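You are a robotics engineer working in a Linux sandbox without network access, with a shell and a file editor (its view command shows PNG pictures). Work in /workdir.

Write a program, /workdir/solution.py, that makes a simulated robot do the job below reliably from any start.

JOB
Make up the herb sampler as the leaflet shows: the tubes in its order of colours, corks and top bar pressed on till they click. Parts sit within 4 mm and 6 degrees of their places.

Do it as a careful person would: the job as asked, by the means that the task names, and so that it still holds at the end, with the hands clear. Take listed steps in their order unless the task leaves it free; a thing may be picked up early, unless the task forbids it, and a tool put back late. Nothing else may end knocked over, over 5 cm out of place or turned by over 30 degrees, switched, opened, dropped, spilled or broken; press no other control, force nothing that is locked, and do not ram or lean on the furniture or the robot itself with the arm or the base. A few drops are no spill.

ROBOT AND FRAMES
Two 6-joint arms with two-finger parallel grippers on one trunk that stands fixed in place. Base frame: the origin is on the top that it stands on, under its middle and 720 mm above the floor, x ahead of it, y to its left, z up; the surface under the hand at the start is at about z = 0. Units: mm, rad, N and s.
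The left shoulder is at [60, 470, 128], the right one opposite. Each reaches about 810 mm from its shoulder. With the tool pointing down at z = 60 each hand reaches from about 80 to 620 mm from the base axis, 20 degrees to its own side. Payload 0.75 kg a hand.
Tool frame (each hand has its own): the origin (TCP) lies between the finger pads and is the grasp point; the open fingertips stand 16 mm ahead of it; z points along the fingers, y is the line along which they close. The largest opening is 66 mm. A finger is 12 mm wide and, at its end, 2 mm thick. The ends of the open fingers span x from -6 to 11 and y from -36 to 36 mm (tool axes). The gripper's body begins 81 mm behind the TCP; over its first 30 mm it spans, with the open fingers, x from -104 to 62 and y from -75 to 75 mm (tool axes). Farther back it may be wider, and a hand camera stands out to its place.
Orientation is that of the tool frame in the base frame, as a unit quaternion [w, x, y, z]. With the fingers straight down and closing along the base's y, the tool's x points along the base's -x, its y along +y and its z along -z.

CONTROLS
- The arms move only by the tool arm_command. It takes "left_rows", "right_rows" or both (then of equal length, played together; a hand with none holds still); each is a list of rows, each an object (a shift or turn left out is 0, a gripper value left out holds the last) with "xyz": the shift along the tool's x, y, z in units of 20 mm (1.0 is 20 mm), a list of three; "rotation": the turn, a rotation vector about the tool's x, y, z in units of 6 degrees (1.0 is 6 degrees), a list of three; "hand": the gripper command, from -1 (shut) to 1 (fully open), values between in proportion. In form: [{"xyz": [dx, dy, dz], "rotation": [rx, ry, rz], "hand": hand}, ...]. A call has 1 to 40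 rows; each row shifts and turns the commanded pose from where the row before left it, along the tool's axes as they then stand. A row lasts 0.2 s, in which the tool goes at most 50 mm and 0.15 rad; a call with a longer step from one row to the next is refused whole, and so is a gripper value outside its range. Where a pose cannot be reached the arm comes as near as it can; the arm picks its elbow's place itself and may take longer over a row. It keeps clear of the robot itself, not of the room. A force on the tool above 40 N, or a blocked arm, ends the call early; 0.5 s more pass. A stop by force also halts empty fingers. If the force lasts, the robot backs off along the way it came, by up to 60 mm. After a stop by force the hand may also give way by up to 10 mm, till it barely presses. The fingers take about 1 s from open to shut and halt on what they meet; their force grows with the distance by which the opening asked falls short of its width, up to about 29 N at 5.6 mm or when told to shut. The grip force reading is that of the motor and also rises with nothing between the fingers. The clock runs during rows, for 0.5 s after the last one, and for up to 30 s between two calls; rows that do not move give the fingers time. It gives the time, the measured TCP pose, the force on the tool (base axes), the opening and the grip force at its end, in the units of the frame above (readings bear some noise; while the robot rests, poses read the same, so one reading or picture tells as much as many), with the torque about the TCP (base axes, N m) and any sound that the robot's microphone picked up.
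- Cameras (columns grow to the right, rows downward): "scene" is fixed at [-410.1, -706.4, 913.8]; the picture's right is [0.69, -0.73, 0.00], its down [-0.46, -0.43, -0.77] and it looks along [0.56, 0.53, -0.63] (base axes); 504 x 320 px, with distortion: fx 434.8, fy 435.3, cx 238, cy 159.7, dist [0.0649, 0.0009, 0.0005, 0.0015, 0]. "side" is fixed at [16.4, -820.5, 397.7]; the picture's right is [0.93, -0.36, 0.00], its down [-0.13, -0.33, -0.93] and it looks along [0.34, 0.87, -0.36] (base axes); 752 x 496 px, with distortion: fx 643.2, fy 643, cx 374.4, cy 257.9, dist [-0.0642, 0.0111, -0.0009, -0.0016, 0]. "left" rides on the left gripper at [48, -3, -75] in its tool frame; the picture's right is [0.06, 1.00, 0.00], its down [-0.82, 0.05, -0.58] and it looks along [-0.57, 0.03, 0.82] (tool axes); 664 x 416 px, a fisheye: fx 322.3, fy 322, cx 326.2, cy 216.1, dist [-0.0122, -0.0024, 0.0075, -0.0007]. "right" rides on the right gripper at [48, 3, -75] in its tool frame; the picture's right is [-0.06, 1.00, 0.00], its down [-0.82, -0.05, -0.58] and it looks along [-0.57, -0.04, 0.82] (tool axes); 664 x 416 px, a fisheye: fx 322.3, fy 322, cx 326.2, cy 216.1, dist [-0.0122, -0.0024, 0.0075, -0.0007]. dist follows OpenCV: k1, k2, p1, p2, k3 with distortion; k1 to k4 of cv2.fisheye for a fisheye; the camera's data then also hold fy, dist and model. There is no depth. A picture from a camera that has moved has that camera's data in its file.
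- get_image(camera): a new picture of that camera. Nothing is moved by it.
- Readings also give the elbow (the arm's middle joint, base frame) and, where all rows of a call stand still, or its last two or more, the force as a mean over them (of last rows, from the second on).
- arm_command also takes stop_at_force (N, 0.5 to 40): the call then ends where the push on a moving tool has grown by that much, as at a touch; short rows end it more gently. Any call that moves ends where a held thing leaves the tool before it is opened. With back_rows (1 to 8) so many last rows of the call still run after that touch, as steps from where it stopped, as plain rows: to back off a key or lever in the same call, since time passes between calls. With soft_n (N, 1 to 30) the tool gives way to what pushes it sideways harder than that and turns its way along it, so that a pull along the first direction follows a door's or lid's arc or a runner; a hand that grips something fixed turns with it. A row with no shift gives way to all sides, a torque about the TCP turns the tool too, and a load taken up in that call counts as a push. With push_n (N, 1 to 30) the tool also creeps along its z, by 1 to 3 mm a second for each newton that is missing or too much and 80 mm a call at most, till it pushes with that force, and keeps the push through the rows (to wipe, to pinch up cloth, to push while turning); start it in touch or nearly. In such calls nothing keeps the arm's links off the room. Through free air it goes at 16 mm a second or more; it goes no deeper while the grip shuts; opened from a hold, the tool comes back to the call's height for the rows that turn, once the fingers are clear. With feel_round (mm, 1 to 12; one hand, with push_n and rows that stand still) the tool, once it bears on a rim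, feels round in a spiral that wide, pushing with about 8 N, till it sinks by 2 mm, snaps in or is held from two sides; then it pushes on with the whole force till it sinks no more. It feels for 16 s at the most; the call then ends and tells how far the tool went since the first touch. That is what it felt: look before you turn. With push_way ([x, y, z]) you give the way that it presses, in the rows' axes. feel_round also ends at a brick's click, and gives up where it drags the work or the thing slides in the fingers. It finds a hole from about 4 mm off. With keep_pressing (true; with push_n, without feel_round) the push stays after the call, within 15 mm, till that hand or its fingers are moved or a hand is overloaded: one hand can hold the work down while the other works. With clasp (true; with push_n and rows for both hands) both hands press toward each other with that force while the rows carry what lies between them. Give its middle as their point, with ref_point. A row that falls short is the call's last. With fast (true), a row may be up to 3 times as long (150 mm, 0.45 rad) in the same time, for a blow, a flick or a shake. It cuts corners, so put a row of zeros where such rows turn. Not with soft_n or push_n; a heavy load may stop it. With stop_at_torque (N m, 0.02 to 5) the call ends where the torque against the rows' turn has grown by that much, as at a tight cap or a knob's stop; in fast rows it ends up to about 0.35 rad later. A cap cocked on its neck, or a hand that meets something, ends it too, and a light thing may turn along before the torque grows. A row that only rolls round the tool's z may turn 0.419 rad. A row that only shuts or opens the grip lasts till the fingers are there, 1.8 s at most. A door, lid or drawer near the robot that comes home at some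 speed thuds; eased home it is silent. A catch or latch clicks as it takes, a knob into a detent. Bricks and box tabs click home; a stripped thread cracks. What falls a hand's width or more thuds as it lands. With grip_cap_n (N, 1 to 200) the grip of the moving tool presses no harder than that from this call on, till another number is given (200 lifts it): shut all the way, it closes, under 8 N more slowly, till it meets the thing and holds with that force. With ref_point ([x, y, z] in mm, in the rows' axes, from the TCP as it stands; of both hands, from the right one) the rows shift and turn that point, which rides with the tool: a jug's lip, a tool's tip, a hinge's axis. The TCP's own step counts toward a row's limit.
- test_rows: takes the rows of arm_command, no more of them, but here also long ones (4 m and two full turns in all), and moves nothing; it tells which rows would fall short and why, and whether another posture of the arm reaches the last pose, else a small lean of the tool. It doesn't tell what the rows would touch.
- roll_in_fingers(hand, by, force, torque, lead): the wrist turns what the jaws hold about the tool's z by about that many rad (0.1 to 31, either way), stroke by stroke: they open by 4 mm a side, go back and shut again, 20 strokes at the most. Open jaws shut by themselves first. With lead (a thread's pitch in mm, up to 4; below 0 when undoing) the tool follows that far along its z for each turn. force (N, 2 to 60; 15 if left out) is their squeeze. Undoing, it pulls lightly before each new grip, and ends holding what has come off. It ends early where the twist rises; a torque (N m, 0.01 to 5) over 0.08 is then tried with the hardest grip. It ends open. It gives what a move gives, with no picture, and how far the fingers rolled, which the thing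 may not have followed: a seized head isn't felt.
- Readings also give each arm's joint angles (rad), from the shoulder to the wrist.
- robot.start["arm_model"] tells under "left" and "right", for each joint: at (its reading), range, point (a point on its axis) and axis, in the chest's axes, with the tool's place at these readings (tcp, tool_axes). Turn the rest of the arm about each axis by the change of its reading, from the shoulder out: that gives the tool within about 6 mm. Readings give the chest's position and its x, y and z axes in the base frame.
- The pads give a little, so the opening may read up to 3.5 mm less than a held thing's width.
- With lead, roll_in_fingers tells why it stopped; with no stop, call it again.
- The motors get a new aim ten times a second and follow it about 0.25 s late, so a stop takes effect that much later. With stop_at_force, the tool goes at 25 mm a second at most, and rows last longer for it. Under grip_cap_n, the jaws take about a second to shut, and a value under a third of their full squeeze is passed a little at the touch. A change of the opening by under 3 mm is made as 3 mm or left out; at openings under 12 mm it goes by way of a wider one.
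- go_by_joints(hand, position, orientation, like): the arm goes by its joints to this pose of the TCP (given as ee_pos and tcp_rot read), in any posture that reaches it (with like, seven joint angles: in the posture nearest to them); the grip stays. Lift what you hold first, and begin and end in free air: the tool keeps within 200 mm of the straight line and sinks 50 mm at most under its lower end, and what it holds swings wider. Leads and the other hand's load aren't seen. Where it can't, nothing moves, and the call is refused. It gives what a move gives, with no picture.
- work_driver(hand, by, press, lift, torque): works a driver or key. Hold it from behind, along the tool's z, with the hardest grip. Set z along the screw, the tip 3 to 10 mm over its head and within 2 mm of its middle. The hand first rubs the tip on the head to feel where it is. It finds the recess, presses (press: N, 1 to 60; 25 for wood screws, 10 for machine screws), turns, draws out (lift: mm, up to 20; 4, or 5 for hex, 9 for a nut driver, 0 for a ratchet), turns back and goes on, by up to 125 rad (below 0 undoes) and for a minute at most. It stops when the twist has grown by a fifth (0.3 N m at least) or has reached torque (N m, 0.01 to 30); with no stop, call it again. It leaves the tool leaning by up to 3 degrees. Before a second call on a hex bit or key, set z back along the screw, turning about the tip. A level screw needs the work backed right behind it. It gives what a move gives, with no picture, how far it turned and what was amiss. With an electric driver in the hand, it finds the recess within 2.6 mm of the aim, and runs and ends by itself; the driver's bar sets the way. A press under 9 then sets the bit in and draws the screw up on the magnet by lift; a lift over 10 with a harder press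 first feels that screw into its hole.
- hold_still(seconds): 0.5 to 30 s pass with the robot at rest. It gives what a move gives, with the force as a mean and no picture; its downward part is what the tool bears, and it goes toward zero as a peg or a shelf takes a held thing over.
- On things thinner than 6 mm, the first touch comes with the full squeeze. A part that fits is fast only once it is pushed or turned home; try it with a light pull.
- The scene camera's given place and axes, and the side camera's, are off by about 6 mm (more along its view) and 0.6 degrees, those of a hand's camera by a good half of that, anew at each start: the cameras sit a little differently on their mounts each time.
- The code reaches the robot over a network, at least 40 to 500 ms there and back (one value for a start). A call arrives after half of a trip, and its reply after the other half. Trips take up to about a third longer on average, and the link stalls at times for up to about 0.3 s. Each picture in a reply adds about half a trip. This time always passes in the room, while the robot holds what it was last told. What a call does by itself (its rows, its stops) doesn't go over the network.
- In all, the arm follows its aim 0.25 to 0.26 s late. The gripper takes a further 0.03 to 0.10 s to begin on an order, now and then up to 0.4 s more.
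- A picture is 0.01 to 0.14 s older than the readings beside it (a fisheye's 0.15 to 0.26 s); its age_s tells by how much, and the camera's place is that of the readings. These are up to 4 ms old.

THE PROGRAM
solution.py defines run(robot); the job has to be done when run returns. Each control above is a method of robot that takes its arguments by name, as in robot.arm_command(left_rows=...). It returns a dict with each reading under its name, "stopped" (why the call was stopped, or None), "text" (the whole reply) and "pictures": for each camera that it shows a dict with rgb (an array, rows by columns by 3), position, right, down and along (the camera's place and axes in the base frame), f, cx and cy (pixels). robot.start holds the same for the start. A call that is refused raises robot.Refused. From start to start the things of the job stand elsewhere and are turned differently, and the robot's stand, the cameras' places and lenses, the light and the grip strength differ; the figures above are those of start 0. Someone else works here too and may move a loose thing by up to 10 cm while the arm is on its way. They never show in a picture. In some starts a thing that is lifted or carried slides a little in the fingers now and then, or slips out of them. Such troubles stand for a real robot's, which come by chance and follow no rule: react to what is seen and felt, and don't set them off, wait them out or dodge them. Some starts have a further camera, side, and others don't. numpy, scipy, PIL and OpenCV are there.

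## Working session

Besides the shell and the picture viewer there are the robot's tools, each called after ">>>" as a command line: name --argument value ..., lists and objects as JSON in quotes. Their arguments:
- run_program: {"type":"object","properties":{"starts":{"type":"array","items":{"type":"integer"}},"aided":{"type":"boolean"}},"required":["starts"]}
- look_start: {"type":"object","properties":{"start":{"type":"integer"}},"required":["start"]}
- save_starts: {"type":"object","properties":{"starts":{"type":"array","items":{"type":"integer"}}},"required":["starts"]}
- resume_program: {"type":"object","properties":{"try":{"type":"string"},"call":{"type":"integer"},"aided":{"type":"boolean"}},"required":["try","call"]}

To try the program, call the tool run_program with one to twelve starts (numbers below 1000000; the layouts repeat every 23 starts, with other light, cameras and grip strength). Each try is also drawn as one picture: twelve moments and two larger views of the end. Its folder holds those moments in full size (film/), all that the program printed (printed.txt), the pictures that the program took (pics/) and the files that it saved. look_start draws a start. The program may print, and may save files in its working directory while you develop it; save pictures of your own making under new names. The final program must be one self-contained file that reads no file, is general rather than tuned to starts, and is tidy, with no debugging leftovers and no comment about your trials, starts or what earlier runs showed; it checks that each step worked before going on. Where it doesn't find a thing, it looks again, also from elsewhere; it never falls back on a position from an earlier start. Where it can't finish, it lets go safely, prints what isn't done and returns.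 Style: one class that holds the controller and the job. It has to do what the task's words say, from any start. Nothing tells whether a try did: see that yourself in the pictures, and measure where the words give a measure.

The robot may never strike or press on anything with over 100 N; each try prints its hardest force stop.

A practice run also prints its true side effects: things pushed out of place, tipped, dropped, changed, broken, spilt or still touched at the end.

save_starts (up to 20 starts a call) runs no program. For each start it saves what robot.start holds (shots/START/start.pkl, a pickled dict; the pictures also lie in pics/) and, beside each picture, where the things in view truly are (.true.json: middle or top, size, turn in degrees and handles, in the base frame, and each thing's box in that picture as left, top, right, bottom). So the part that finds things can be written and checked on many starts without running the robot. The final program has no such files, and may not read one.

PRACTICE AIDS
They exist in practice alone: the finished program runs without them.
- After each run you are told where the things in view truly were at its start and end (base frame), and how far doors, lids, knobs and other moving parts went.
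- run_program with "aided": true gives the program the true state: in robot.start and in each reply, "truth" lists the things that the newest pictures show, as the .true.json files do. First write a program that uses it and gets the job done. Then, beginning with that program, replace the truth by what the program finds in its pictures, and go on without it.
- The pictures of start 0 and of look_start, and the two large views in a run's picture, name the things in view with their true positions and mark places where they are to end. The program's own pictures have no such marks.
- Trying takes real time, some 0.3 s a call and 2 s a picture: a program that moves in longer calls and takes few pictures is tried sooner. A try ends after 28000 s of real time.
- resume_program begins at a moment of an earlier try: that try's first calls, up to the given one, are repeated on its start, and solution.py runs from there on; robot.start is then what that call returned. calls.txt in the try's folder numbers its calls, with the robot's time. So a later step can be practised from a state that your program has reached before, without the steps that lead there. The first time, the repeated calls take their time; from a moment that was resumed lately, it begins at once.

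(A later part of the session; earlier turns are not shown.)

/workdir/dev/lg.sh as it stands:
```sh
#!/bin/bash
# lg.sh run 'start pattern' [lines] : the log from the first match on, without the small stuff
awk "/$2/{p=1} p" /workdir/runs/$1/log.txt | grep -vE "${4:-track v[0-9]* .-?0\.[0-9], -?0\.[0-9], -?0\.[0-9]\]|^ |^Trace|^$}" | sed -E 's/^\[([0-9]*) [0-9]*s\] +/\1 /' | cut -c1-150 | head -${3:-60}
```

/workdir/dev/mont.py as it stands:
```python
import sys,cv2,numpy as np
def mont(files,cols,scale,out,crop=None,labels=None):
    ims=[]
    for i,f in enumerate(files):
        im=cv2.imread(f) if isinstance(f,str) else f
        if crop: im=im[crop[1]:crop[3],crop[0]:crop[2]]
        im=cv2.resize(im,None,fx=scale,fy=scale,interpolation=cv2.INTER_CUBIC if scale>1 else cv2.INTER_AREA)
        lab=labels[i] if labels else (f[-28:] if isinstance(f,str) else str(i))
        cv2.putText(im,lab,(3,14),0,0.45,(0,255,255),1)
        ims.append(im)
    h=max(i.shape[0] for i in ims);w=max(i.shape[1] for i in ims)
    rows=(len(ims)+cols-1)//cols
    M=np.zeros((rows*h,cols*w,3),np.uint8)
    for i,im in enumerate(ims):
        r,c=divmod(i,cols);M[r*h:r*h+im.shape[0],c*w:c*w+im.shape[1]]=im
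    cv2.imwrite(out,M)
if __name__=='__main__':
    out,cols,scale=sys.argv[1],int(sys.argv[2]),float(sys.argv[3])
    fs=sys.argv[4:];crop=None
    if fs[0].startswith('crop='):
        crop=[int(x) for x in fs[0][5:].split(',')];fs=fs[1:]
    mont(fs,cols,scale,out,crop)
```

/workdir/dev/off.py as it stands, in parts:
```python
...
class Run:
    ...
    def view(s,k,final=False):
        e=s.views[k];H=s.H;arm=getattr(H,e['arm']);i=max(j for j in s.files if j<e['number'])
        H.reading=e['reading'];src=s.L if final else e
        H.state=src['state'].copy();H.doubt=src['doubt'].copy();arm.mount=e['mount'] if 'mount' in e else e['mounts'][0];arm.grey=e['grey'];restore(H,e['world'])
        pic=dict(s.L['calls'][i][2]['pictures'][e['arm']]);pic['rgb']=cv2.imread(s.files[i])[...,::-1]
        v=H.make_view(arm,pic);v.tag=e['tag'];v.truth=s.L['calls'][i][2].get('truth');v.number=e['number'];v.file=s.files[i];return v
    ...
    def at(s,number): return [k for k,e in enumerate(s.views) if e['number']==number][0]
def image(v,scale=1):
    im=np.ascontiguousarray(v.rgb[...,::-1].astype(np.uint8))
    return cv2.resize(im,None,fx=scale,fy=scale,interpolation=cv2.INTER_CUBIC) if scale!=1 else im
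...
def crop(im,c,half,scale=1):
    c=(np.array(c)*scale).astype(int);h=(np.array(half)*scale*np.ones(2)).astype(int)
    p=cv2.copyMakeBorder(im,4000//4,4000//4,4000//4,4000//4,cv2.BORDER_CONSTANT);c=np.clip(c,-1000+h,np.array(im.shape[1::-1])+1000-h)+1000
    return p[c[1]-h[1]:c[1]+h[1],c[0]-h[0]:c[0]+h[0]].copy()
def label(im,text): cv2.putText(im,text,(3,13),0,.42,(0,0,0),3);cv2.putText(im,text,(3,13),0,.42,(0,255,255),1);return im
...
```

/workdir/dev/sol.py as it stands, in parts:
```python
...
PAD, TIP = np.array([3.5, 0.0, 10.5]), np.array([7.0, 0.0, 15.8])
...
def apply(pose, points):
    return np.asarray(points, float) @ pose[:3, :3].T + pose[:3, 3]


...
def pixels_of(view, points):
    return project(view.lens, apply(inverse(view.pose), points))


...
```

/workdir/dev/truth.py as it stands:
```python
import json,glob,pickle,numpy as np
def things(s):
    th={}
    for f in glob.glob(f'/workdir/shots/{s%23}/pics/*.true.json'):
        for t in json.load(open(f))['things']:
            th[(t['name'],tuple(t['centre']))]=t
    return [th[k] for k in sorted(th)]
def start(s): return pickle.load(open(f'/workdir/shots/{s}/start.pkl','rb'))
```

>>> run_program --starts '[74,75,76,77,78,79,80,81,82,83,84,85]'

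```text
start 74: the program ran to its end; ended at 1400 s after 712 calls; force stops 0; side effects: none; picture: runs/028_start74/film.png
truly, at the start (base frame, mm): teak tube stand middle [329.0, 44.0, 73.0], turned -102.0 degrees; moringa tube middle [365.0, 409.0, 61.0], turned -71.0 degrees; roselle tube middle [309.0, 390.0, 61.0], turned -71.0 degrees; lemongrass tube middle [402.0, 299.0, 61.0], turned -71.0 degrees; blue pea tube middle [327.0, 335.0, 61.0], turned -71.0 degrees; turmeric tube middle [345.0, 280.0, 61.0], turned -71.0 degrees; basil tube middle [384.0, 354.0, 61.0], turned -71.0 degrees; cork middle [326.0, -238.0, 18.0], turned -174.0 degrees; cork middle [426.0, -195.0, 14.0], turned 94.0 degrees; cork middle [372.0, -259.0, 18.0], turned 165.0 degrees; cork middle [367.0, -145.0, 13.0], turned 175.0 degrees; cork middle [293.0, -142.0, 13.0], turned 5.0 degrees; cork middle [379.0, -349.0, 13.0], turned -6.0 degrees; top bar middle [447.0, 20.0, 8.0], turned -86.0 degrees; small parts board middle [347.0, -248.0, 3.0], turned -93.0 degrees; filling block middle [355.0, 344.0, 13.0], turned -71.0 degrees
truly, at the end (base frame, mm): teak tube stand middle [329.0, 44.0, 73.0], turned -102.0 degrees; moringa tube middle [350.0, 147.0, 65.0], turned -142.0 degrees; roselle tube middle [342.0, 106.0, 65.0], turned -124.0 degrees; lemongrass tube middle [333.0, 65.0, 65.0], turned -46.0 degrees; blue pea tube middle [324.0, 24.0, 65.0], turned -117.0 degrees; turmeric tube middle [315.0, -18.0, 65.0], turned -95.0 degrees; basil tube middle [306.0, -58.0, 65.0], turned -124.0 degrees; cork middle [324.0, 24.0, 121.0], turned -137.0 degrees; cork middle [333.0, 65.0, 121.0], turned 167.0 degrees; cork middle [315.0, -18.0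, 121.0], turned -166.0 degrees; cork middle [306.0, -58.0, 121.0], turned -168.0 degrees; cork middle [342.0, 106.0, 121.0], turned -107.0 degrees; cork middle [350.0, 147.0, 121.0], turned -19.0 degrees; top bar middle [329.0, 44.0, 142.0], turned -102.0 degrees; filling block middle [355.0, 344.0, 13.0], turned -71.0 degrees; tea towel middle [347.0, -479.0, 15.0], its own corners [[223.0, -441.0, 1.0], [210.0, -563.0, 1.0], [485.0, -576.0, 1.0], [499.0, -434.0, 1.0]], 44% lying open

start 75: the program ran to its end; ended at 470 s after 240 calls; force stops 0; side effects: none; picture: runs/028_start75/film.png
truly, at the start (base frame, mm): teak tube stand middle [296.0, 50.0, 73.0], turned -121.0 degrees; moringa tube middle [360.0, 378.0, 61.0], turned -76.0 degrees; roselle tube middle [302.0, 364.0, 61.0], turned -76.0 degrees; lemongrass tube middle [388.0, 266.0, 61.0], turned -76.0 degrees; blue pea tube middle [316.0, 308.0, 61.0], turned -76.0 degrees; turmeric tube middle [330.0, 251.0, 61.0], turned -76.0 degrees; basil tube middle [374.0, 322.0, 61.0], turned -76.0 degrees; cork middle [313.0, -151.0, 13.0], turned -126.0 degrees; cork middle [311.0, -252.0, 18.0], turned 74.0 degrees; cork middle [386.0, -336.0, 12.0], turned 39.0 degrees; cork middle [404.0, -170.0, 12.0], turned 163.0 degrees; cork middle [421.0, -264.0, 13.0], turned -172.0 degrees; cork middle [341.0, -357.0, 13.0], turned 133.0 degrees; top bar middle [456.0, 30.0, 8.0], turned -90.0 degrees; small parts board middle [340.0, -261.0, 3.0], turned -106.0 degrees; filling block middle [345.0, 315.0, 13.0], turned -76.0 degrees
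truly, at the end (base frame, mm): teak tube stand middle [296.0, 50.0, 73.0], turned -121.0 degrees; moringa tube middle [360.0, 378.0, 61.0], turned -76.0 degrees; roselle tube middle [302.0, 364.0, 61.0], turned -76.0 degrees; lemongrass tube middle [419.0, 50.0, 13.0], turned 0.0 degrees; blue pea tube middle [316.0, 308.0, 61.0], turned -76.0 degrees; turmeric tube middle [329.0, 251.0, 61.0], turned -76.0 degrees; basil tube middle [374.0, 322.0, 61.0], turned -76.0 degrees; cork middle [313.0, -151.0, 13.0], turned -126.0 degrees; cork middle [311.0, -252.0, 18.0], turned 74.0 degrees; cork middle [386.0, -336.0, 12.0], turned 39.0 degrees; cork middle [404.0, -170.0, 12.0], turned 163.0 degrees; cork middle [421.0, -264.0, 13.0], turned -172.0 degrees; cork middle [341.0, -357.0, 13.0], turned 133.0 degrees; top bar middle [456.0, 30.0, 8.0], turned -90.0 degrees; filling block middle [345.0, 315.0, 13.0], turned -76.0 degrees; tea towel middle [347.0, -479.0, 15.0], its own corners [[223.0, -441.0, 1.0], [210.0, -563.0, 1.0], [485.0, -576.0, 1.0], [500.0, -434.0, 1.0]], 44% lying open
Stopped, because the fingers missed the tube. Not done: tube 3, tube 2, tube 1, tube 6, tube 5, tube 4, cork 4, cork 5, cork 6, cork 3, cork 2, cork 1, top bar.

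start 76: the program ran to its end; ended at 993 s after 546 calls; force stops 0; side effects: none; picture: runs/028_start76/film.png
truly, at the start (base frame, mm): teak tube stand middle [328.0, -20.0, 73.0], turned -90.0 degrees; moringa tube middle [378.0, 326.0, 61.0], turned -101.0 degrees; roselle tube middle [319.0, 337.0, 61.0], turned -101.0 degrees; lemongrass tube middle [355.0, 212.0, 61.0], turned -101.0 degrees; blue pea tube middle [308.0, 281.0, 61.0], turned -101.0 degrees; turmeric tube middle [296.0, 224.0, 61.0], turned -101.0 degrees; basil tube middle [366.0, 269.0, 61.0], turned -101.0 degrees; cork middle [315.0, -205.0, 13.0], turned -57.0 degrees; cork middle [308.0, -300.0, 18.0], turned 90.0 degrees; cork middle [272.0, -380.0, 12.0], turned 28.0 degrees; cork middle [368.0, -244.0, 18.0], turned 90.0 degrees; cork middle [369.0, -291.0, 18.0], turned 14.0 degrees; cork middle [364.0, -346.0, 18.0], turned 14.0 degrees; top bar middle [443.0, -10.0, 8.0], turned -76.0 degrees; small parts board middle [338.0, -300.0, 3.0], turned -90.0 degrees; filling block middle [337.0, 275.0, 13.0], turned -101.0 degrees
truly, at the end (base frame, mm): teak tube stand middle [328.0, -20.0, 73.0], turned -90.0 degrees; moringa tube middle [329.0, 85.0, 65.0], turned -151.0 degrees; roselle tube middle [328.0, 43.0, 65.0], turned -135.0 degrees; lemongrass tube middle [328.0, 1.0, 65.0], turned -104.0 degrees; blue pea tube middle [327.0, -40.0, 65.0], turned -141.0 degrees; turmeric tube middle [328.0, -83.0, 65.0], turned -161.0 degrees; basil tube middle [328.0, -126.0, 65.0], turned -142.0 degrees; cork middle [328.0, 43.0, 121.0], turned -72.0 degrees; cork middle [328.0, -126.0, 121.0], turned 117.0 degrees; cork middle [328.0, 1.0, 121.0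], turned 20.0 degrees; cork middle [327.0, -40.0, 121.0], turned 98.0 degrees; cork middle [328.0, -83.0, 121.0], turned 44.0 degrees; cork middle [329.0, 85.0, 121.0], turned 36.0 degrees; top bar middle [328.0, -20.0, 142.0], turned -90.0 degrees; filling block middle [336.0, 275.0, 13.0], turned -101.0 degrees; small parts board middle [338.0, -300.0, 3.0], turned -90.0 degrees

start 77: the program ran to its end; ended at 1024 s after 582 calls; force stops 0; side effects: none; picture: runs/028_start77/film.png
truly, at the start (base frame, mm): teak tube stand middle [316.0, 81.0, 73.0], turned -81.0 degrees; moringa tube middle [399.0, 424.0, 61.0], turned -95.0 degrees; roselle tube middle [339.0, 430.0, 61.0], turned -95.0 degrees; lemongrass tube middle [388.0, 309.0, 61.0], turned -95.0 degrees; blue pea tube middle [334.0, 372.0, 61.0], turned -95.0 degrees; turmeric tube middle [329.0, 314.0, 61.0], turned -95.0 degrees; basil tube middle [394.0, 366.0, 61.0], turned -95.0 degrees; cork middle [285.0, -146.0, 18.0], turned -142.0 degrees; cork middle [308.0, -203.0, 18.0], turned 89.0 degrees; cork middle [308.0, -259.0, 18.0], turned 89.0 degrees; cork middle [352.0, -163.0, 18.0], turned -3.0 degrees; cork middle [368.0, -203.0, 18.0], turned 89.0 degrees; cork middle [378.0, -314.0, 13.0], turned 178.0 degrees; top bar middle [432.0, 81.0, 8.0], turned 84.0 degrees; small parts board middle [338.0, -203.0, 3.0], turned -91.0 degrees; filling block middle [364.0, 369.0, 13.0], turned -95.0 degrees
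truly, at the end (base frame, mm): teak tube stand middle [316.0, 81.0, 73.0], turned -81.0 degrees; moringa tube middle [300.0, 184.0, 65.0], turned -153.0 degrees; roselle tube middle [307.0, 143.0, 65.0], turned -138.0 degrees; lemongrass tube middle [313.0, 102.0, 65.0], turned -125.0 degrees; blue pea tube middle [319.0, 60.0, 65.0], turned -112.0 degrees; turmeric tube middle [326.0, 19.0, 65.0], turned -131.0 degrees; basil tube middle [332.0, -23.0, 65.0], turned -154.0 degrees; cork middle [319.0, 60.0, 121.0], turned -129.0 degrees; cork middle [332.0, -23.0, 121.0], turned 112.0 degrees; cork middle [307.0, 143.0, 121.0], turned -24.0 degrees; cork middle [326.0, 19.0, 121.0], turned -41.0 degrees; cork middle [313.0, 102.0, 121.0], turned 117.0 degrees; cork middle [300.0, 184.0, 121.0], turned 164.0 degrees; top bar middle [316.0, 81.0, 142.0], turned 99.0 degrees; filling block middle [363.0, 369.0, 13.0], turned -95.0 degrees; tea towel middle [347.0, -429.0, 15.0], its own corners [[223.0, -391.0, 1.0], [210.0, -513.0, 1.0], [485.0, -526.0, 1.0], [500.0, -384.0, 1.0]], 44% lying open

start 78: the program ran to its end; ended at 2547 s after 1299 calls; force stops 0; side effects: none; picture: runs/028_start78/film.png
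truly, at the start (base frame, mm): teak tube stand middle [330.0, 68.0, 73.0], turned -81.0 degrees; moringa tube middle [337.0, 438.0, 61.0], turned -54.0 degrees; roselle tube middle [289.0, 403.0, 61.0], turned -54.0 degrees; lemongrass tube middle [405.0, 344.0, 61.0], turned -54.0 degrees; blue pea tube middle [323.0, 356.0, 61.0], turned -54.0 degrees; turmeric tube middle [356.0, 309.0, 61.0], turned -54.0 degrees; basil tube middle [371.0, 391.0, 61.0], turned -54.0 degrees; cork middle [285.0, -154.0, 18.0], turned 99.0 degrees; cork middle [322.0, -206.0, 18.0], turned 17.0 degrees; cork middle [323.0, -266.0, 18.0], turned 36.0 degrees; cork middle [345.0, -145.0, 18.0], turned 99.0 degrees; cork middle [372.0, -185.0, 18.0], turned 177.0 degrees; cork middle [374.0, -253.0, 18.0], turned 31.0 degrees; top bar middle [446.0, 51.0, 8.0], turned -90.0 degrees; small parts board middle [323.0, -205.0, 3.0], turned -81.0 degrees; filling block middle [347.0, 374.0, 13.0], turned -54.0 degrees
truly, at the end (base frame, mm): teak tube stand middle [330.0, 68.0, 73.0], turned -81.0 degrees; moringa tube middle [315.0, 172.0, 65.0], turned -129.0 degrees; roselle tube middle [321.0, 130.0, 65.0], turned -88.0 degrees; lemongrass tube middle [328.0, 89.0, 65.0], turned -85.0 degrees; blue pea tube middle [334.0, 48.0, 65.0], turned -95.0 degrees; turmeric tube middle [340.0, 6.0, 65.0], turned -89.0 degrees; basil tube middle [347.0, -36.0, 65.0], turned -121.0 degrees; cork middle [340.0, 6.0, 121.0], turned 99.0 degrees; cork middle [43.0, -19.0, 12.0], turned 158.0 degrees; cork middle [321.0, 130.0, 121.0], turned 65.0 degrees; cork middle [334.0, 48.0, 121.0], turned 59.0 degrees; cork middle [347.0, -36.0, 121.0], turned -156.0 degrees; cork middle [328.0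, 89.0, 121.0], turned 64.0 degrees; top bar middle [446.0, 51.0, 8.0], turned -90.0 degrees; filling block middle [345.0, 375.0, 13.0], turned -54.0 degrees; tea towel middle [347.0, -429.0, 15.0], its own corners [[223.0, -391.0, 1.0], [210.0, -513.0, 1.0], [485.0, -526.0, 1.0], [500.0, -384.0, 1.0]], 44% lying open
Stopped, because no cork is to be had. Not done: cork 1, top bar.

start 79: the program ran to its end; ended at 2297 s after 1442 calls; force stops 0; side effects: none; picture: runs/028_start79/film.png
truly, at the start (base frame, mm): teak tube stand middle [349.0, 16.0, 73.0], turned -95.0 degrees; moringa tube middle [353.0, 378.0, 61.0], turned -90.0 degrees; roselle tube middle [293.0, 379.0, 61.0], turned -90.0 degrees; lemongrass tube middle [353.0, 262.0, 61.0], turned -90.0 degrees; blue pea tube middle [293.0, 321.0, 61.0], turned -90.0 degrees; turmeric tube middle [293.0, 263.0, 61.0], turned -90.0 degrees; basil tube middle [353.0, 320.0, 61.0], turned -90.0 degrees; cork middle [277.0, -186.0, 13.0], turned -143.0 degrees; cork middle [311.0, -260.0, 18.0], turned 16.0 degrees; cork middle [336.0, -344.0, 18.0], turned 174.0 degrees; cork middle [368.0, -215.0, 18.0], turned 95.0 degrees; cork middle [389.0, -257.0, 18.0], turned 72.0 degrees; cork middle [271.0, -319.0, 12.0], turned 17.0 degrees; top bar middle [441.0, 144.0, 8.0], turned -92.0 degrees; small parts board middle [343.0, -273.0, 3.0], turned -85.0 degrees; filling block middle [323.0, 320.0, 13.0], turned -90.0 degrees
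truly, at the end (base frame, mm): teak tube stand middle [349.0, 16.0, 73.0], turned -95.0 degrees; moringa tube middle [358.0, 120.0, 65.0], turned -154.0 degrees; roselle tube middle [355.0, 78.0, 65.0], turned -134.0 degrees; lemongrass tube middle [351.0, 37.0, 65.0], turned -112.0 degrees; blue pea tube middle [347.0, -5.0, 65.0], turned -137.0 degrees; turmeric tube middle [344.0, -47.0, 65.0], turned -99.0 degrees; basil tube middle [339.0, -89.0, 65.0], turned -128.0 degrees; cork middle [355.0, 78.0, 121.0], turned -125.0 degrees; cork middle [339.0, -89.0, 121.0], turned 31.0 degrees; cork middle [301.0, -83.0, 52.0], turned -121.0 degrees; cork middle [347.0, -5.0, 121.0], turned 65.0 degrees; cork middle [344.0, -47.0, 121.0], turned 95.0 degrees; cork middle [351.0, 37.0, 121.0], turned 36.0 degrees; top bar middle [441.0, 144.0, 8.0], turned -92.0 degrees; filling block middle [323.0, 320.0, 13.0], turned -90.0 degrees; tea towel middle [347.0, -479.0, 15.0], its own corners [[223.0, -441.0, 1.0], [210.0, -563.0, 1.0], [485.0, -576.0, 1.0], [499.0, -434.0, 1.0]], 44% lying open
Stopped, because no cork is to be had. Not done: cork 1, top bar.

start 80: the program ran to its end; ended at 875 s after 574 calls; force stops 3, the hardest at 40 N; side effects: none; picture: runs/028_start80/film.png
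truly, at the start (base frame, mm): teak tube stand middle [273.0, 106.0, 73.0], turned 100.0 degrees; moringa tube middle [351.0, 465.0, 61.0], turned -89.0 degrees; roselle tube middle [291.0, 464.0, 61.0], turned -89.0 degrees; lemongrass tube middle [352.0, 349.0, 61.0], turned -89.0 degrees; blue pea tube middle [291.0, 406.0, 61.0], turned -89.0 degrees; turmeric tube middle [292.0, 348.0, 61.0], turned -89.0 degrees; basil tube middle [351.0, 407.0, 61.0], turned -89.0 degrees; cork middle [308.0, -144.0, 18.0], turned 90.0 degrees; cork middle [308.0, -200.0, 18.0], turned 90.0 degrees; cork middle [311.0, -297.0, 13.0], turned -17.0 degrees; cork middle [368.0, -144.0, 18.0], turned 90.0 degrees; cork middle [364.0, -209.0, 18.0], turned 134.0 degrees; cork middle [368.0, -256.0, 18.0], turned 90.0 degrees; top bar middle [449.0, -5.0, 8.0], turned 76.0 degrees; small parts board middle [338.0, -200.0, 3.0], turned -90.0 degrees; filling block middle [321.0, 406.0, 13.0], turned -89.0 degrees
truly, at the end (base frame, mm): teak tube stand middle [273.0, 106.0, 73.0], turned 100.0 degrees; moringa tube middle [293.0, 3.0, 65.0], turned -153.0 degrees; roselle tube middle [284.0, 44.0, 65.0], turned -151.0 degrees; lemongrass tube middle [277.0, 85.0, 65.0], turned -132.0 degrees; blue pea tube middle [269.0, 127.0, 65.0], turned -139.0 degrees; turmeric tube middle [261.0, 168.0, 65.0], turned -111.0 degrees; basil tube middle [254.0, 208.0, 65.0], turned -117.0 degrees; cork middle [277.0, 85.0, 121.0], turned 107.0 degrees; cork middle [293.0, 4.0, 132.0], turned 148.0 degrees; cork middle [311.0, -297.0, 13.0], turned -17.0 degrees; cork middle [284.0, 44.0, 121.0], turned 128.0 degrees; cork middle [364.0, -209.0, 18.0], turned 135.0 degrees; cork middle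 [368.0, -256.0, 18.0], turned 90.0 degrees; top bar middle [449.0, -5.0, 8.0], turned 76.0 degrees; filling block middle [321.0, 407.0, 13.0], turned -89.0 degrees; tea towel middle [347.0, -429.0, 15.0], its own corners [[223.0, -391.0, 1.0], [210.0, -513.0, 1.0], [485.0, -526.0, 1.0], [499.0, -384.0, 1.0]], 44% lying open
Stopped, because cork 1 sits askew. Not done: cork 1, cork 4, cork 5, cork 6, top bar.

start 81: the program ran to its end; ended at 1296 s after 656 calls; force stops 0; side effects: none; picture: runs/028_start81/film.png
truly, at the start (base frame, mm): teak tube stand middle [306.0, 23.0, 73.0], turned 100.0 degrees; moringa tube middle [389.0, 408.0, 61.0], turned -82.0 degrees; roselle tube middle [329.0, 399.0, 61.0], turned -82.0 degrees; lemongrass tube middle [405.0, 293.0, 61.0], turned -82.0 degrees; blue pea tube middle [337.0, 342.0, 61.0], turned -82.0 degrees; turmeric tube middle [346.0, 285.0, 61.0], turned -82.0 degrees; basil tube middle [397.0, 351.0, 61.0], turned -82.0 degrees; cork middle [266.0, -176.0, 13.0], turned 93.0 degrees; cork middle [320.0, -259.0, 18.0], turned 172.0 degrees; cork middle [308.0, -306.0, 18.0], turned 90.0 degrees; cork middle [380.0, -173.0, 18.0], turned -12.0 degrees; cork middle [368.0, -250.0, 18.0], turned 90.0 degrees; cork middle [366.0, -350.0, 14.0], turned 0.0 degrees; top bar middle [456.0, -126.0, 8.0], turned -79.0 degrees; small parts board middle [338.0, -250.0, 3.0], turned -90.0 degrees; filling block middle [367.0, 346.0, 13.0], turned -82.0 degrees
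truly, at the end (base frame, mm): teak tube stand middle [306.0, 23.0, 73.0], turned 100.0 degrees; moringa tube middle [325.0, -81.0, 65.0], turned -139.0 degrees; roselle tube middle [316.0, -40.0, 65.0], turned -134.0 degrees; lemongrass tube middle [310.0, 2.0, 65.0], turned -163.0 degrees; blue pea tube middle [302.0, 44.0, 65.0], turned -122.0 degrees; turmeric tube middle [294.0, 85.0, 65.0], turned -113.0 degrees; basil tube middle [287.0, 126.0, 65.0], turned -128.0 degrees; cork middle [294.0, 85.0, 121.0], turned 107.0 degrees; cork middle [302.0, 44.0, 121.0], turned -62.0 degrees; cork middle [325.0, -81.0, 121.0], turned 112.0 degrees; cork middle [310.0, 2.0, 121.0], turned -28.0 degrees; cork middle [316.0, -40.0, 121.0], turned 110.0 degrees; cork middle [287.0, 126.0, 121.0], turned 69.0 degrees; top bar middle [306.0, 23.0, 142.0], turned -80.0 degrees; filling block middle [366.0, 346.0, 13.0], turned -82.0 degrees; tea towel middle [347.0, -479.0, 15.0], its own corners [[223.0, -441.0, 1.0], [210.0, -563.0, 1.0], [485.0, -576.0, 1.0], [500.0, -434.0, 1.0]], 44% lying open

start 82: the program ran to its end; ended at 1217 s after 561 calls; force stops 0; side effects: none; picture: runs/028_start82/film.png
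truly, at the start (base frame, mm): teak tube stand middle [330.0, -3.0, 73.0], turned -89.0 degrees; moringa tube middle [403.0, 326.0, 61.0], turned -90.0 degrees; roselle tube middle [343.0, 326.0, 61.0], turned -90.0 degrees; lemongrass tube middle [404.0, 210.0, 61.0], turned -90.0 degrees; blue pea tube middle [344.0, 268.0, 61.0], turned -90.0 degrees; turmeric tube middle [344.0, 210.0, 61.0], turned -90.0 degrees; basil tube middle [404.0, 268.0, 61.0], turned -90.0 degrees; cork middle [322.0, -231.0, 18.0], turned -139.0 degrees; cork middle [269.0, -343.0, 12.0], turned -176.0 degrees; cork middle [319.0, -399.0, 13.0], turned -156.0 degrees; cork middle [368.0, -244.0, 18.0], turned 90.0 degrees; cork middle [368.0, -300.0, 18.0], turned 90.0 degrees; cork middle [368.0, -356.0, 18.0], turned 90.0 degrees; top bar middle [446.0, -15.0, 8.0], turned -97.0 degrees; small parts board middle [338.0, -300.0, 3.0], turned -90.0 degrees; filling block middle [374.0, 268.0, 13.0], turned -90.0 degrees
truly, at the end (base frame, mm): teak tube stand middle [330.0, -3.0, 73.0], turned -89.0 degrees; moringa tube middle [329.0, 102.0, 65.0], turned -141.0 degrees; roselle tube middle [330.0, 59.0, 65.0], turned -120.0 degrees; lemongrass tube middle [331.0, 18.0, 65.0], turned -80.0 degrees; blue pea tube middle [330.0, -25.0, 65.0], turned -128.0 degrees; turmeric tube middle [331.0, -66.0, 65.0], turned -91.0 degrees; basil tube middle [331.0, -108.0, 65.0], turned -133.0 degrees; cork middle [330.0, -25.0, 121.0], turned -106.0 degrees; cork middle [331.0, 18.0, 121.0], turned -146.0 degrees; cork middle [329.0, 102.0, 121.0], turned 79.0 degrees; cork middle [331.0, -66.0, 121.0], turned 114.0 degrees; cork middle [331.0, -108.0, 121.0], turned 121.0 degrees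; cork middle [330.0, 59.0, 121.0], turned 127.0 degrees; top bar middle [330.0, -3.0, 142.0], turned -89.0 degrees; small parts board middle [338.0, -300.0, 3.0], turned -90.0 degrees; filling block middle [374.0, 268.0, 13.0], turned -90.0 degrees

start 83: the program ran to its end; ended at 1208 s after 590 calls; force stops 0; side effects: none; picture: runs/028_start83/film.png
truly, at the start (base frame, mm): teak tube stand middle [340.0, 37.0, 73.0], turned -92.0 degrees; moringa tube middle [361.0, 402.0, 61.0], turned -88.0 degrees; roselle tube middle [301.0, 399.0, 61.0], turned -88.0 degrees; lemongrass tube middle [366.0, 286.0, 61.0], turned -88.0 degrees; blue pea tube middle [303.0, 341.0, 61.0], turned -88.0 degrees; turmeric tube middle [306.0, 283.0, 61.0], turned -88.0 degrees; basil tube middle [363.0, 344.0, 61.0], turned -88.0 degrees; cork middle [296.0, -215.0, 18.0], turned 98.0 degrees; cork middle [293.0, -283.0, 18.0], turned -24.0 degrees; cork middle [312.0, -326.0, 18.0], turned 98.0 degrees; cork middle [355.0, -207.0, 18.0], turned 98.0 degrees; cork middle [383.0, -254.0, 18.0], turned 12.0 degrees; cork middle [371.0, -318.0, 18.0], turned 98.0 degrees; top bar middle [444.0, 98.0, 8.0], turned -83.0 degrees; small parts board middle [334.0, -267.0, 3.0], turned -82.0 degrees; filling block middle [333.0, 343.0, 13.0], turned -88.0 degrees
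truly, at the end (base frame, mm): teak tube stand middle [340.0, 37.0, 73.0], turned -92.0 degrees; moringa tube middle [343.0, 142.0, 65.0], turned 166.0 degrees; roselle tube middle [342.0, 100.0, 65.0], turned -166.0 degrees; lemongrass tube middle [341.0, 58.0, 65.0], turned -119.0 degrees; blue pea tube middle [340.0, 16.0, 65.0], turned -136.0 degrees; turmeric tube middle [338.0, -26.0, 65.0], turned -97.0 degrees; basil tube middle [337.0, -67.0, 65.0], turned -130.0 degrees; cork middle [340.0, 16.0, 121.0], turned 154.0 degrees; cork middle [341.0, 58.0, 121.0], turned -48.0 degrees; cork middle [343.0, 142.0, 121.0], turned 110.0 degrees; cork middle [337.0, -67.0, 121.0], turned 106.0 degrees; cork middle [338.0, -26.0, 121.0], turned 10.0 degrees; cork middle [342.0, 100.0, 121.0], turned 144.0 degrees; top bar middle [340.0, 37.0, 142.0], turned -92.0 degrees; filling block middle [333.0, 343.0, 13.0], turned -88.0 degrees; tea towel middle [347.0, -479.0, 15.0], its own corners [[223.0, -441.0, 1.0], [210.0, -563.0, 1.0], [485.0, -576.0, 1.0], [500.0, -434.0, 1.0]], 44% lying open

start 84: the program ran to its end; ended at 2170 s after 1427 calls; force stops 0; side effects: cork on the floor; picture: runs/028_start84/film.png
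truly, at the start (base frame, mm): teak tube stand middle [324.0, 59.0, 73.0], turned -85.0 degrees; moringa tube middle [368.0, 406.0, 61.0], turned -74.0 degrees; roselle tube middle [310.0, 390.0, 61.0], turned -74.0 degrees; lemongrass tube middle [400.0, 295.0, 61.0], turned -74.0 degrees; blue pea tube middle [326.0, 334.0, 61.0], turned -74.0 degrees; turmeric tube middle [342.0, 278.0, 61.0], turned -74.0 degrees; basil tube middle [384.0, 351.0, 61.0], turned -74.0 degrees; cork middle [290.0, -137.0, 13.0], turned 167.0 degrees; cork middle [291.0, -240.0, 18.0], turned 83.0 degrees; cork middle [315.0, -341.0, 12.0], turned -175.0 degrees; cork middle [341.0, -169.0, 18.0], turned -165.0 degrees; cork middle [351.0, -247.0, 18.0], turned 83.0 degrees; cork middle [385.0, -302.0, 13.0], turned 107.0 degrees; top bar middle [444.0, 55.0, 8.0], turned -86.0 degrees; filling block middle [355.0, 342.0, 13.0], turned -74.0 degrees; small parts board middle [321.0, -244.0, 3.0], turned -97.0 degrees
truly, at the end (base frame, mm): teak tube stand middle [324.0, 59.0, 73.0], turned -85.0 degrees; moringa tube middle [314.0, 163.0, 65.0], turned -132.0 degrees; roselle tube middle [319.0, 121.0, 65.0], turned -112.0 degrees; lemongrass tube middle [322.0, 80.0, 65.0], turned -102.0 degrees; blue pea tube middle [326.0, 38.0, 65.0], turned -117.0 degrees; turmeric tube middle [329.0, -4.0, 65.0], turned -103.0 degrees; basil tube middle [333.0, -46.0, 65.0], turned -109.0 degrees; cork middle [322.0, 80.0, 121.0], turned -178.0 degrees; cork middle [-253.0, -1003.0, -708.0], turned 24.0 degrees; cork middle [333.0, -46.0, 121.0], turned 179.0 degrees; cork middle [326.0, 38.0, 121.0], turned -146.0 degrees; cork middle [329.0, -4.0, 121.0], turned 96.0 degrees;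 cork middle [319.0, 121.0, 121.0], turned -146.0 degrees; top bar middle [444.0, 55.0, 8.0], turned -86.0 degrees; filling block middle [355.0, 342.0, 13.0], turned -74.0 degrees; tea towel middle [347.0, -479.0, 15.0], its own corners [[223.0, -441.0, 1.0], [210.0, -563.0, 1.0], [485.0, -576.0, 1.0], [500.0, -434.0, 1.0]], 44% lying open
Stopped, because no cork is to be had. Not done: cork 1, top bar.

start 85: the program ran to its end; ended at 1966 s after 904 calls; force stops 0; side effects: none; picture: runs/028_start85/film.png
truly, at the start (base frame, mm): teak tube stand middle [286.0, -22.0, 73.0], turned -65.0 degrees; moringa tube middle [388.0, 319.0, 61.0], turned -105.0 degrees; roselle tube middle [330.0, 334.0, 61.0], turned -105.0 degrees; lemongrass tube middle [359.0, 207.0, 61.0], turned -105.0 degrees; blue pea tube middle [316.0, 278.0, 61.0], turned -105.0 degrees; turmeric tube middle [301.0, 222.0, 61.0], turned -105.0 degrees; basil tube middle [373.0, 263.0, 61.0], turned -105.0 degrees; cork middle [303.0, -214.0, 12.0], turned 95.0 degrees; cork middle [288.0, -317.0, 14.0], turned -105.0 degrees; cork middle [352.0, -351.0, 18.0], turned 168.0 degrees; cork middle [407.0, -247.0, 18.0], turned 83.0 degrees; cork middle [401.0, -302.0, 18.0], turned 83.0 degrees; cork middle [377.0, -391.0, 12.0], turned -91.0 degrees; top bar middle [439.0, 5.0, 8.0], turned -94.0 degrees; filling block middle [345.0, 270.0, 13.0], turned -105.0 degrees; small parts board middle [371.0, -299.0, 3.0], turned -97.0 degrees
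truly, at the end (base frame, mm): teak tube stand middle [300.0, 46.0, 73.0], turned -58.0 degrees; moringa tube middle [394.0, 317.0, 62.0], turned -105.0 degrees; roselle tube middle [352.0, 330.0, 67.0], turned -95.0 degrees; lemongrass tube middle [289.0, 63.0, 65.0], turned -106.0 degrees; blue pea tube middle [316.0, 278.0, 61.0], turned -105.0 degrees; turmeric tube middle [301.0, 222.0, 61.0], turned -105.0 degrees; basil tube middle [374.0, 263.0, 61.0], turned -105.0 degrees; cork middle [303.0, -214.0, 12.0], turned 95.0 degrees; cork middle [288.0, -317.0, 14.0], turned -105.0 degrees; cork middle [352.0, -351.0, 18.0], turned 168.0 degrees; cork middle [407.0, -247.0, 18.0], turned 83.0 degrees; cork middle [401.0, -302.0, 18.0], turned 83.0 degrees; cork middle [377.0, -391.0, 12.0], turned -91.0 degrees; top bar middle [439.0, 5.0, 8.0], turned -94.0 degrees; filling block middle [345.0, 270.0, 13.0], turned -105.0 degrees; small parts board middle [371.0, -299.0, 3.0], turned -97.0 degrees
Stopped, because no tube is to be had. Not done: tube 2, tube 1, tube 6, tube 5, tube 4, cork 4, cork 5, cork 6, cork 3, cork 2, cork 1, top bar.
```

```bash
cd /workdir/dev; grep -h DROP ../runs/028_start{75,78,79,80,84,85}/log.txt | cut -c1-100; ./lg.sh 028_start75 'DROP' 34; echo; ./lg.sh 028_start85 'DROP' 30 'track|find_tubes.*\[\]$'
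```

```text
[61 108s] DROP tube [297.9, 77.6, 212.5]
[58 108s] DROP tube [395.3, 352.4, 246.2]
[338 613s] DROP cork [290.2, 20.6, 190.8]
[178 304s] DROP tube [281.2, 6.0, 171.6]
[364 613s] DROP cork [302.4, -83.6, 164.8]
[182 307s] DROP tube [198.5, 193.3, 171.5]
[296 488s] DROP cork [226.0, -15.1, 167.3]
[150 245s] DROP tube [293.3, 273.8, 190.0]
[243 399s] DROP cork [292.7, -137.1, 149.6]
[90 148s] DROP tube [324.2, 337.1, 150.8]
61 DROP tube [297.9, 77.6, 212.5]
63 TROUBLE in carry L [24] 52 0.80 : the tube has slipped out of the fingers
63 > recover 
65 > put tube 3
65 > inspect tube 3
67 measure v67 tube 3 None
70 measure v70 tube 3 None
73 measure v73 tube 3 None
76 measure v76 tube 3 None
79 find_tubes v79 -> [tube([321.2, 259.0, 60.4] t0) tube([291.6, 372.2, 60.0] t0) tube([305.8, 314.7, 61.4] t0) tube([349.5, 386.6, 60.6] t0)]
82 find_tubes v82 -> []
85 find_tubes v85 -> []
88 find_tubes v88 -> []
91 find_tubes v91 -> [tube([321.5, 258.8, 60.5] t0) tube([292.3, 371.7, 59.8] t0) tube([351.5, 387.5, 58.7] t0) tube([306.9, 314.9, 60.3] t0)]
95 find_tubes v95 -> [tube([319.0, 251.8, 64.2] t0)]
98 find_tubes v98 -> [tube([349.4, 66.3, 38.6] t90)]
98 > take tube([349.4, 66.3, 38.6] t90) plan(R [107, 50, 0] c22)
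101 locate v101 tube([349.4, 66.3, 38.6] t90) -> False
104 locate v104 tube([349.4, 66.3, 38.6] t90) -> False
106 ease [-1.5, 0.9, 0.4, -0.1] -> [-0.6, 0.4, -0.4, -0.1]
107 opening 0 0.0 17.0
108 opening 43.00 42.8 0.1
109 TROUBLE in take tube([349.4, 66.3, 38.6] t90) plan(R [107, 50, 0] c22) : the fingers missed the tube
109 > recover 
111 > put tube 3
111 > take tube([349.4, 66.3, 38.6] t90) plan(R [107, 50, 0] c22)
114 locate v114 tube([349.4, 66.3, 38.6] t90) -> False
117 locate v117 tube([349.4, 66.3, 38.6] t90) -> False
119 opening 0 0.0 19.8
120 opening 43.00 42.5 0.0
121 TROUBLE in take tube([349.4, 66.3, 38.6] t90) plan(R [107, 50, 0] c22) : the fingers missed the tube
121 > recover 
123 > put tube 3
123 > take tube([349.4, 66.3, 38.6] t90) plan(R [107, 50, 0] c22)

90 DROP tube [324.2, 337.1, 150.8]
92 TROUBLE in carry L [24] 52 0.80 : the tube has slipped out of the fingers
92 > recover 
94 > put tube 2
97 find_tubes v97 -> [tube([300.4, 219.9, 58.7] t0) tube([315.8, 276.8, 60.3] t0) tube([373.9, 260.5, 60.8] t0)]
100 find_tubes v100 -> [tube([302.7, 218.4, 54.8] t0) tube([316.2, 276.9, 60.0] t0)]
103 find_tubes v103 -> [tube([372.3, 260.7, 62.6] t0)]
106 find_tubes v106 -> [tube([300.1, 221.7, 61.3] t0) tube([315.8, 277.7, 60.8] t0) tube([373.0, 261.1, 61.7] t0)]
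109 find_tubes v109 -> [tube([315.5, 276.9, 59.8] t0) tube([373.6, 260.7, 60.2] t0)]
112 find_tubes v112 -> [tube([315.9, 278.6, 61.5] t0)]
115 find_tubes v115 -> [tube([300.9, 220.5, 59.9] t0)]
118 find_tubes v118 -> [tube([374.3, 261.5, 60.4] t0)]
121 find_tubes v121 -> [tube([302.1, 222.5, 59.3] t0) tube([317.5, 278.3, 59.9] t0)]
127 find_tubes v127 -> [tube([300.5, 221.3, 61.7] t0) tube([373.3, 261.0, 60.8] t0)]
134 find_tubes v134 -> [tube([374.8, 261.9, 62.1] t0)]
137 find_tubes v137 -> [tube([299.9, 214.4, 66.1] t0)]
140 find_tubes v140 -> [tube([301.5, 220.8, 60.8] t0)]
167 TROUBLE in put tube 2 : no tube is to be had
167 > recover 
169 > put tube 2
172 find_tubes v172 -> [tube([299.9, 219.8, 58.9] t0) tube([315.2, 276.8, 61.7] t0) tube([374.5, 259.7, 57.1] t1)]
175 find_tubes v175 -> [tube([302.6, 218.5, 55.0] t0) tube([316.2, 276.9, 59.8] t0)]
178 find_tubes v178 -> [tube([316.1, 278.1, 61.7] t0) tube([373.8, 261.9, 59.2] t1)]
181 find_tubes v181 -> [tube([372.0, 260.9, 63.1] t0)]
184 find_tubes v184 -> [tube([299.3, 219.8, 58.8] t0) tube([315.3, 277.0, 59.9] t0) tube([373.4, 260.9, 60.7] t0)]
187 find_tubes v187 -> [tube([300.8, 221.7, 61.2] t0) tube([316.4, 277.9, 60.4] t0) tube([373.3, 261.3, 62.1] t0)]
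190 find_tubes v190 -> [tube([374.4, 261.8, 60.6] t0)]
193 find_tubes v193 -> [tube([301.9, 222.6, 59.2] t0) tube([317.0, 277.7, 60.8] t0) tube([342.8, 317.3, 59.7] t0)]
199 find_tubes v199 -> [tube([301.0, 220.8, 60.0] t0)]
202 find_tubes v202 -> [tube([300.1, 221.3, 62.0] t0) tube([373.0, 260.9, 61.1] t0)]
```

```bash
cd /workdir/dev; ./lg.sh 028_start80 'DROP cork' 90 'track|ease|pressed|CHECK|recover|opening'
```

```text
296 DROP cork [226.0, -15.1, 167.3]
297 SOUND heard: thud
298 TROUBLE in carry R [24] 30 0.48 : the cork has slipped out of the fingers
300 > put cork 1
303 find_corks v303 -> [cork([185.7, -54.2, 7.3] t0) cork([366.6, -215.5, 14.2] t0) cork([372.7, -264.2, 11.3] t0)]
303 > take cork([185.7, -54.2, 7.3] t0) plan(R [88, 18, 0] c7)
306 locate v306 cork([185.9, -53.2, 1.9] t0) -> True
310 carry R [24] 30 0.48 -> 23
310 > insert R [-105.0, 0.0, 109.0]
312 load v312 R True [-1.1, -0.0, -1.0][0.3, -2.3, -0.1]
315 load v315 R True [0.1, 0.0, -0.8][0.0, -0.5, -0.0]
324 wring [1.1, 1.1, -0.3, 0.2]
326 wring [0.1, 0.2, -0.1, -0.8]
328 wring [-0.4, 1.5, -0.4, -0.3]
330 wring [0.6, -1.2, -0.4, -0.0]
333 > inspect cork 1
335 measure v335 cork 1 [1.2, 3.5, 3.4][1.0, 0.4, 0.0]
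335 > thumb cork 1 2.44
341 touch [-104.1, -0.7, 143.6] lean 10
348 STOPPED arm_command stopped in row 4 (right hand): the force on the tool passed its limit at 40 N (the readings are from after the stop); the comm
348 TROUBLE in thumb cork 1 2.44 : stopped in row 4 (right hand): the force on the tool passed its limit at 40 N (the readings are from after the stop
350 > put cork 1
350 > inspect cork 1
352 measure v352 cork 1 [2.1, 4.7, 3.3][1.9, -0.6, -0.0]
352 > thumb cork 1 2.25
362 touch [-103.5, -0.8, 144.0] lean 10
372 TROUBLE in put cork 1 : cork 1 does not click
374 > put cork 1
374 > inspect cork 1
376 measure v376 cork 1 [2.2, 4.0, 2.3][1.6, 0.5, -0.0]
376 TROUBLE in put cork 1 : cork 1 sits askew
378 > put cork 1
378 > take cork([294.9, 1.4, 122.7] t2) plan(R [64, 10, 0] c12)
381 locate v381 cork([294.8, 1.1, 123.2] t2) -> True
386 carry R [24] 30 0.48 -> 22
386 > insert R [-105.0, 0.0, 109.0]
388 load v388 R True [-0.9, 0.4, 0.5][-0.1, -0.9, 0.0]
391 load v391 R True [-0.1, -0.1, -0.1][0.1, -0.3, -0.0]
395 wring [-0.1, 0.5, -0.1, 0.2]
397 wring [-0.4, -0.3, -0.2, -0.4]
401 > inspect cork 1
403 measure v403 cork 1 [0.6, 1.4, 2.3][0.9, 0.3, -0.0]
403 > thumb cork 1 1.32
413 touch [-105.1, 0.6, 145.0] lean 33
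423 TROUBLE in put cork 1 : cork 1 does not click
425 > put cork 1
425 > inspect cork 1
427 measure v427 cork 1 None
430 measure v430 cork 1 [1.0, 1.8, 2.7][0.0, -0.4, 0.0]
430 > thumb cork 1 1.71
440 touch [-105.3, -0.3, 143.7] lean 9
450 TROUBLE in put cork 1 : cork 1 does not click
452 > put cork 1
452 > inspect cork 1
454 measure v454 cork 1 [0.6, 1.8, 2.1][0.9, 0.1, 0.0]
454 > thumb cork 1 1.11
464 touch [-104.8, -1.0, 144.2] lean 26
474 TROUBLE in put cork 1 : cork 1 does not click
476 > put cork 1
476 > inspect cork 1
478 measure v478 cork 1 [1.0, 2.0, 2.1][1.4, -0.1, -0.0]
478 > thumb cork 1 1.10
488 touch [-104.8, -0.5, 143.4] lean 9
496 STOPPED arm_command stopped in row 3 (right hand): the force on the tool passed its limit at 40 N (the readings are from after the stop); the comm
496 TROUBLE in thumb cork 1 1.10 : stopped in row 3 (right hand): the force on the tool passed its limit at 40 N (the readings are from after the stop
498 > put cork 1
498 > inspect cork 1
500 measure v500 cork 1 [1.3, 2.0, 2.3][1.0, -0.2, 0.0]
500 > thumb cork 1 1.26
510 touch [-104.3, -1.0, 143.9] lean 10
520 TROUBLE in put cork 1 : cork 1 does not click
522 > put cork 1
522 > inspect cork 1
524 measure v524 cork 1 [1.3, 1.8, 2.0][0.9, 0.3, -0.0]
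524 > thumb cork 1 0.97
534 touch [-104.0, -1.0, 143.7] lean 10
544 TROUBLE in put cork 1 : cork 1 does not click
546 > put cork 1
546 > inspect cork 1
548 measure v548 cork 1 [1.0, 2.2, 1.7][0.5, -0.2, 0.0]
548 > thumb cork 1 0.68
558 touch [-104.4, -0.7, 144.2] lean 26
566 STOPPED arm_command stopped in row 4 (right hand): the force on the tool passed its limit at 40 N (the readings are from after the stop); the comm
566 TROUBLE in thumb cork 1 0.68 : stopped in row 4 (right hand): the force on the tool passed its limit at 40 N (the readings are from after the stop
568 > put cork 1
568 > inspect cork 1
570 measure v570 cork 1 None
573 measure v573 cork 1 [1.4, 1.7, 2.8][-0.0, 0.1, 0.0]
573 TROUBLE in put cork 1 : cork 1 sits askew
```

```bash
cd /workdir/dev; cat > t74.py <<'E'
from off import *
R=Run('028_start80');H=R.H;ims=[]
for n,c in ((303,(185,-54,10)),(306,(185,-54,10)),(312,None),(315,None),(335,(293,4,130)),(352,(293,4,130)),(381,(293,4,130)),(388,None)):
    v=R.view(R.at(n));p=apply(v.tool,PAD) if c is None else np.array(c,float)
    ims.append(label(crop(image(v,2),pixels_of(v,p),75,2),str(n)))
cv2.imwrite('/tmp/a.png',np.vstack([np.hstack(ims[:4]),np.hstack(ims[4:])]))
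E
rm -f /tmp/a.png; python3 t74.py
```

```text
(no output)
```

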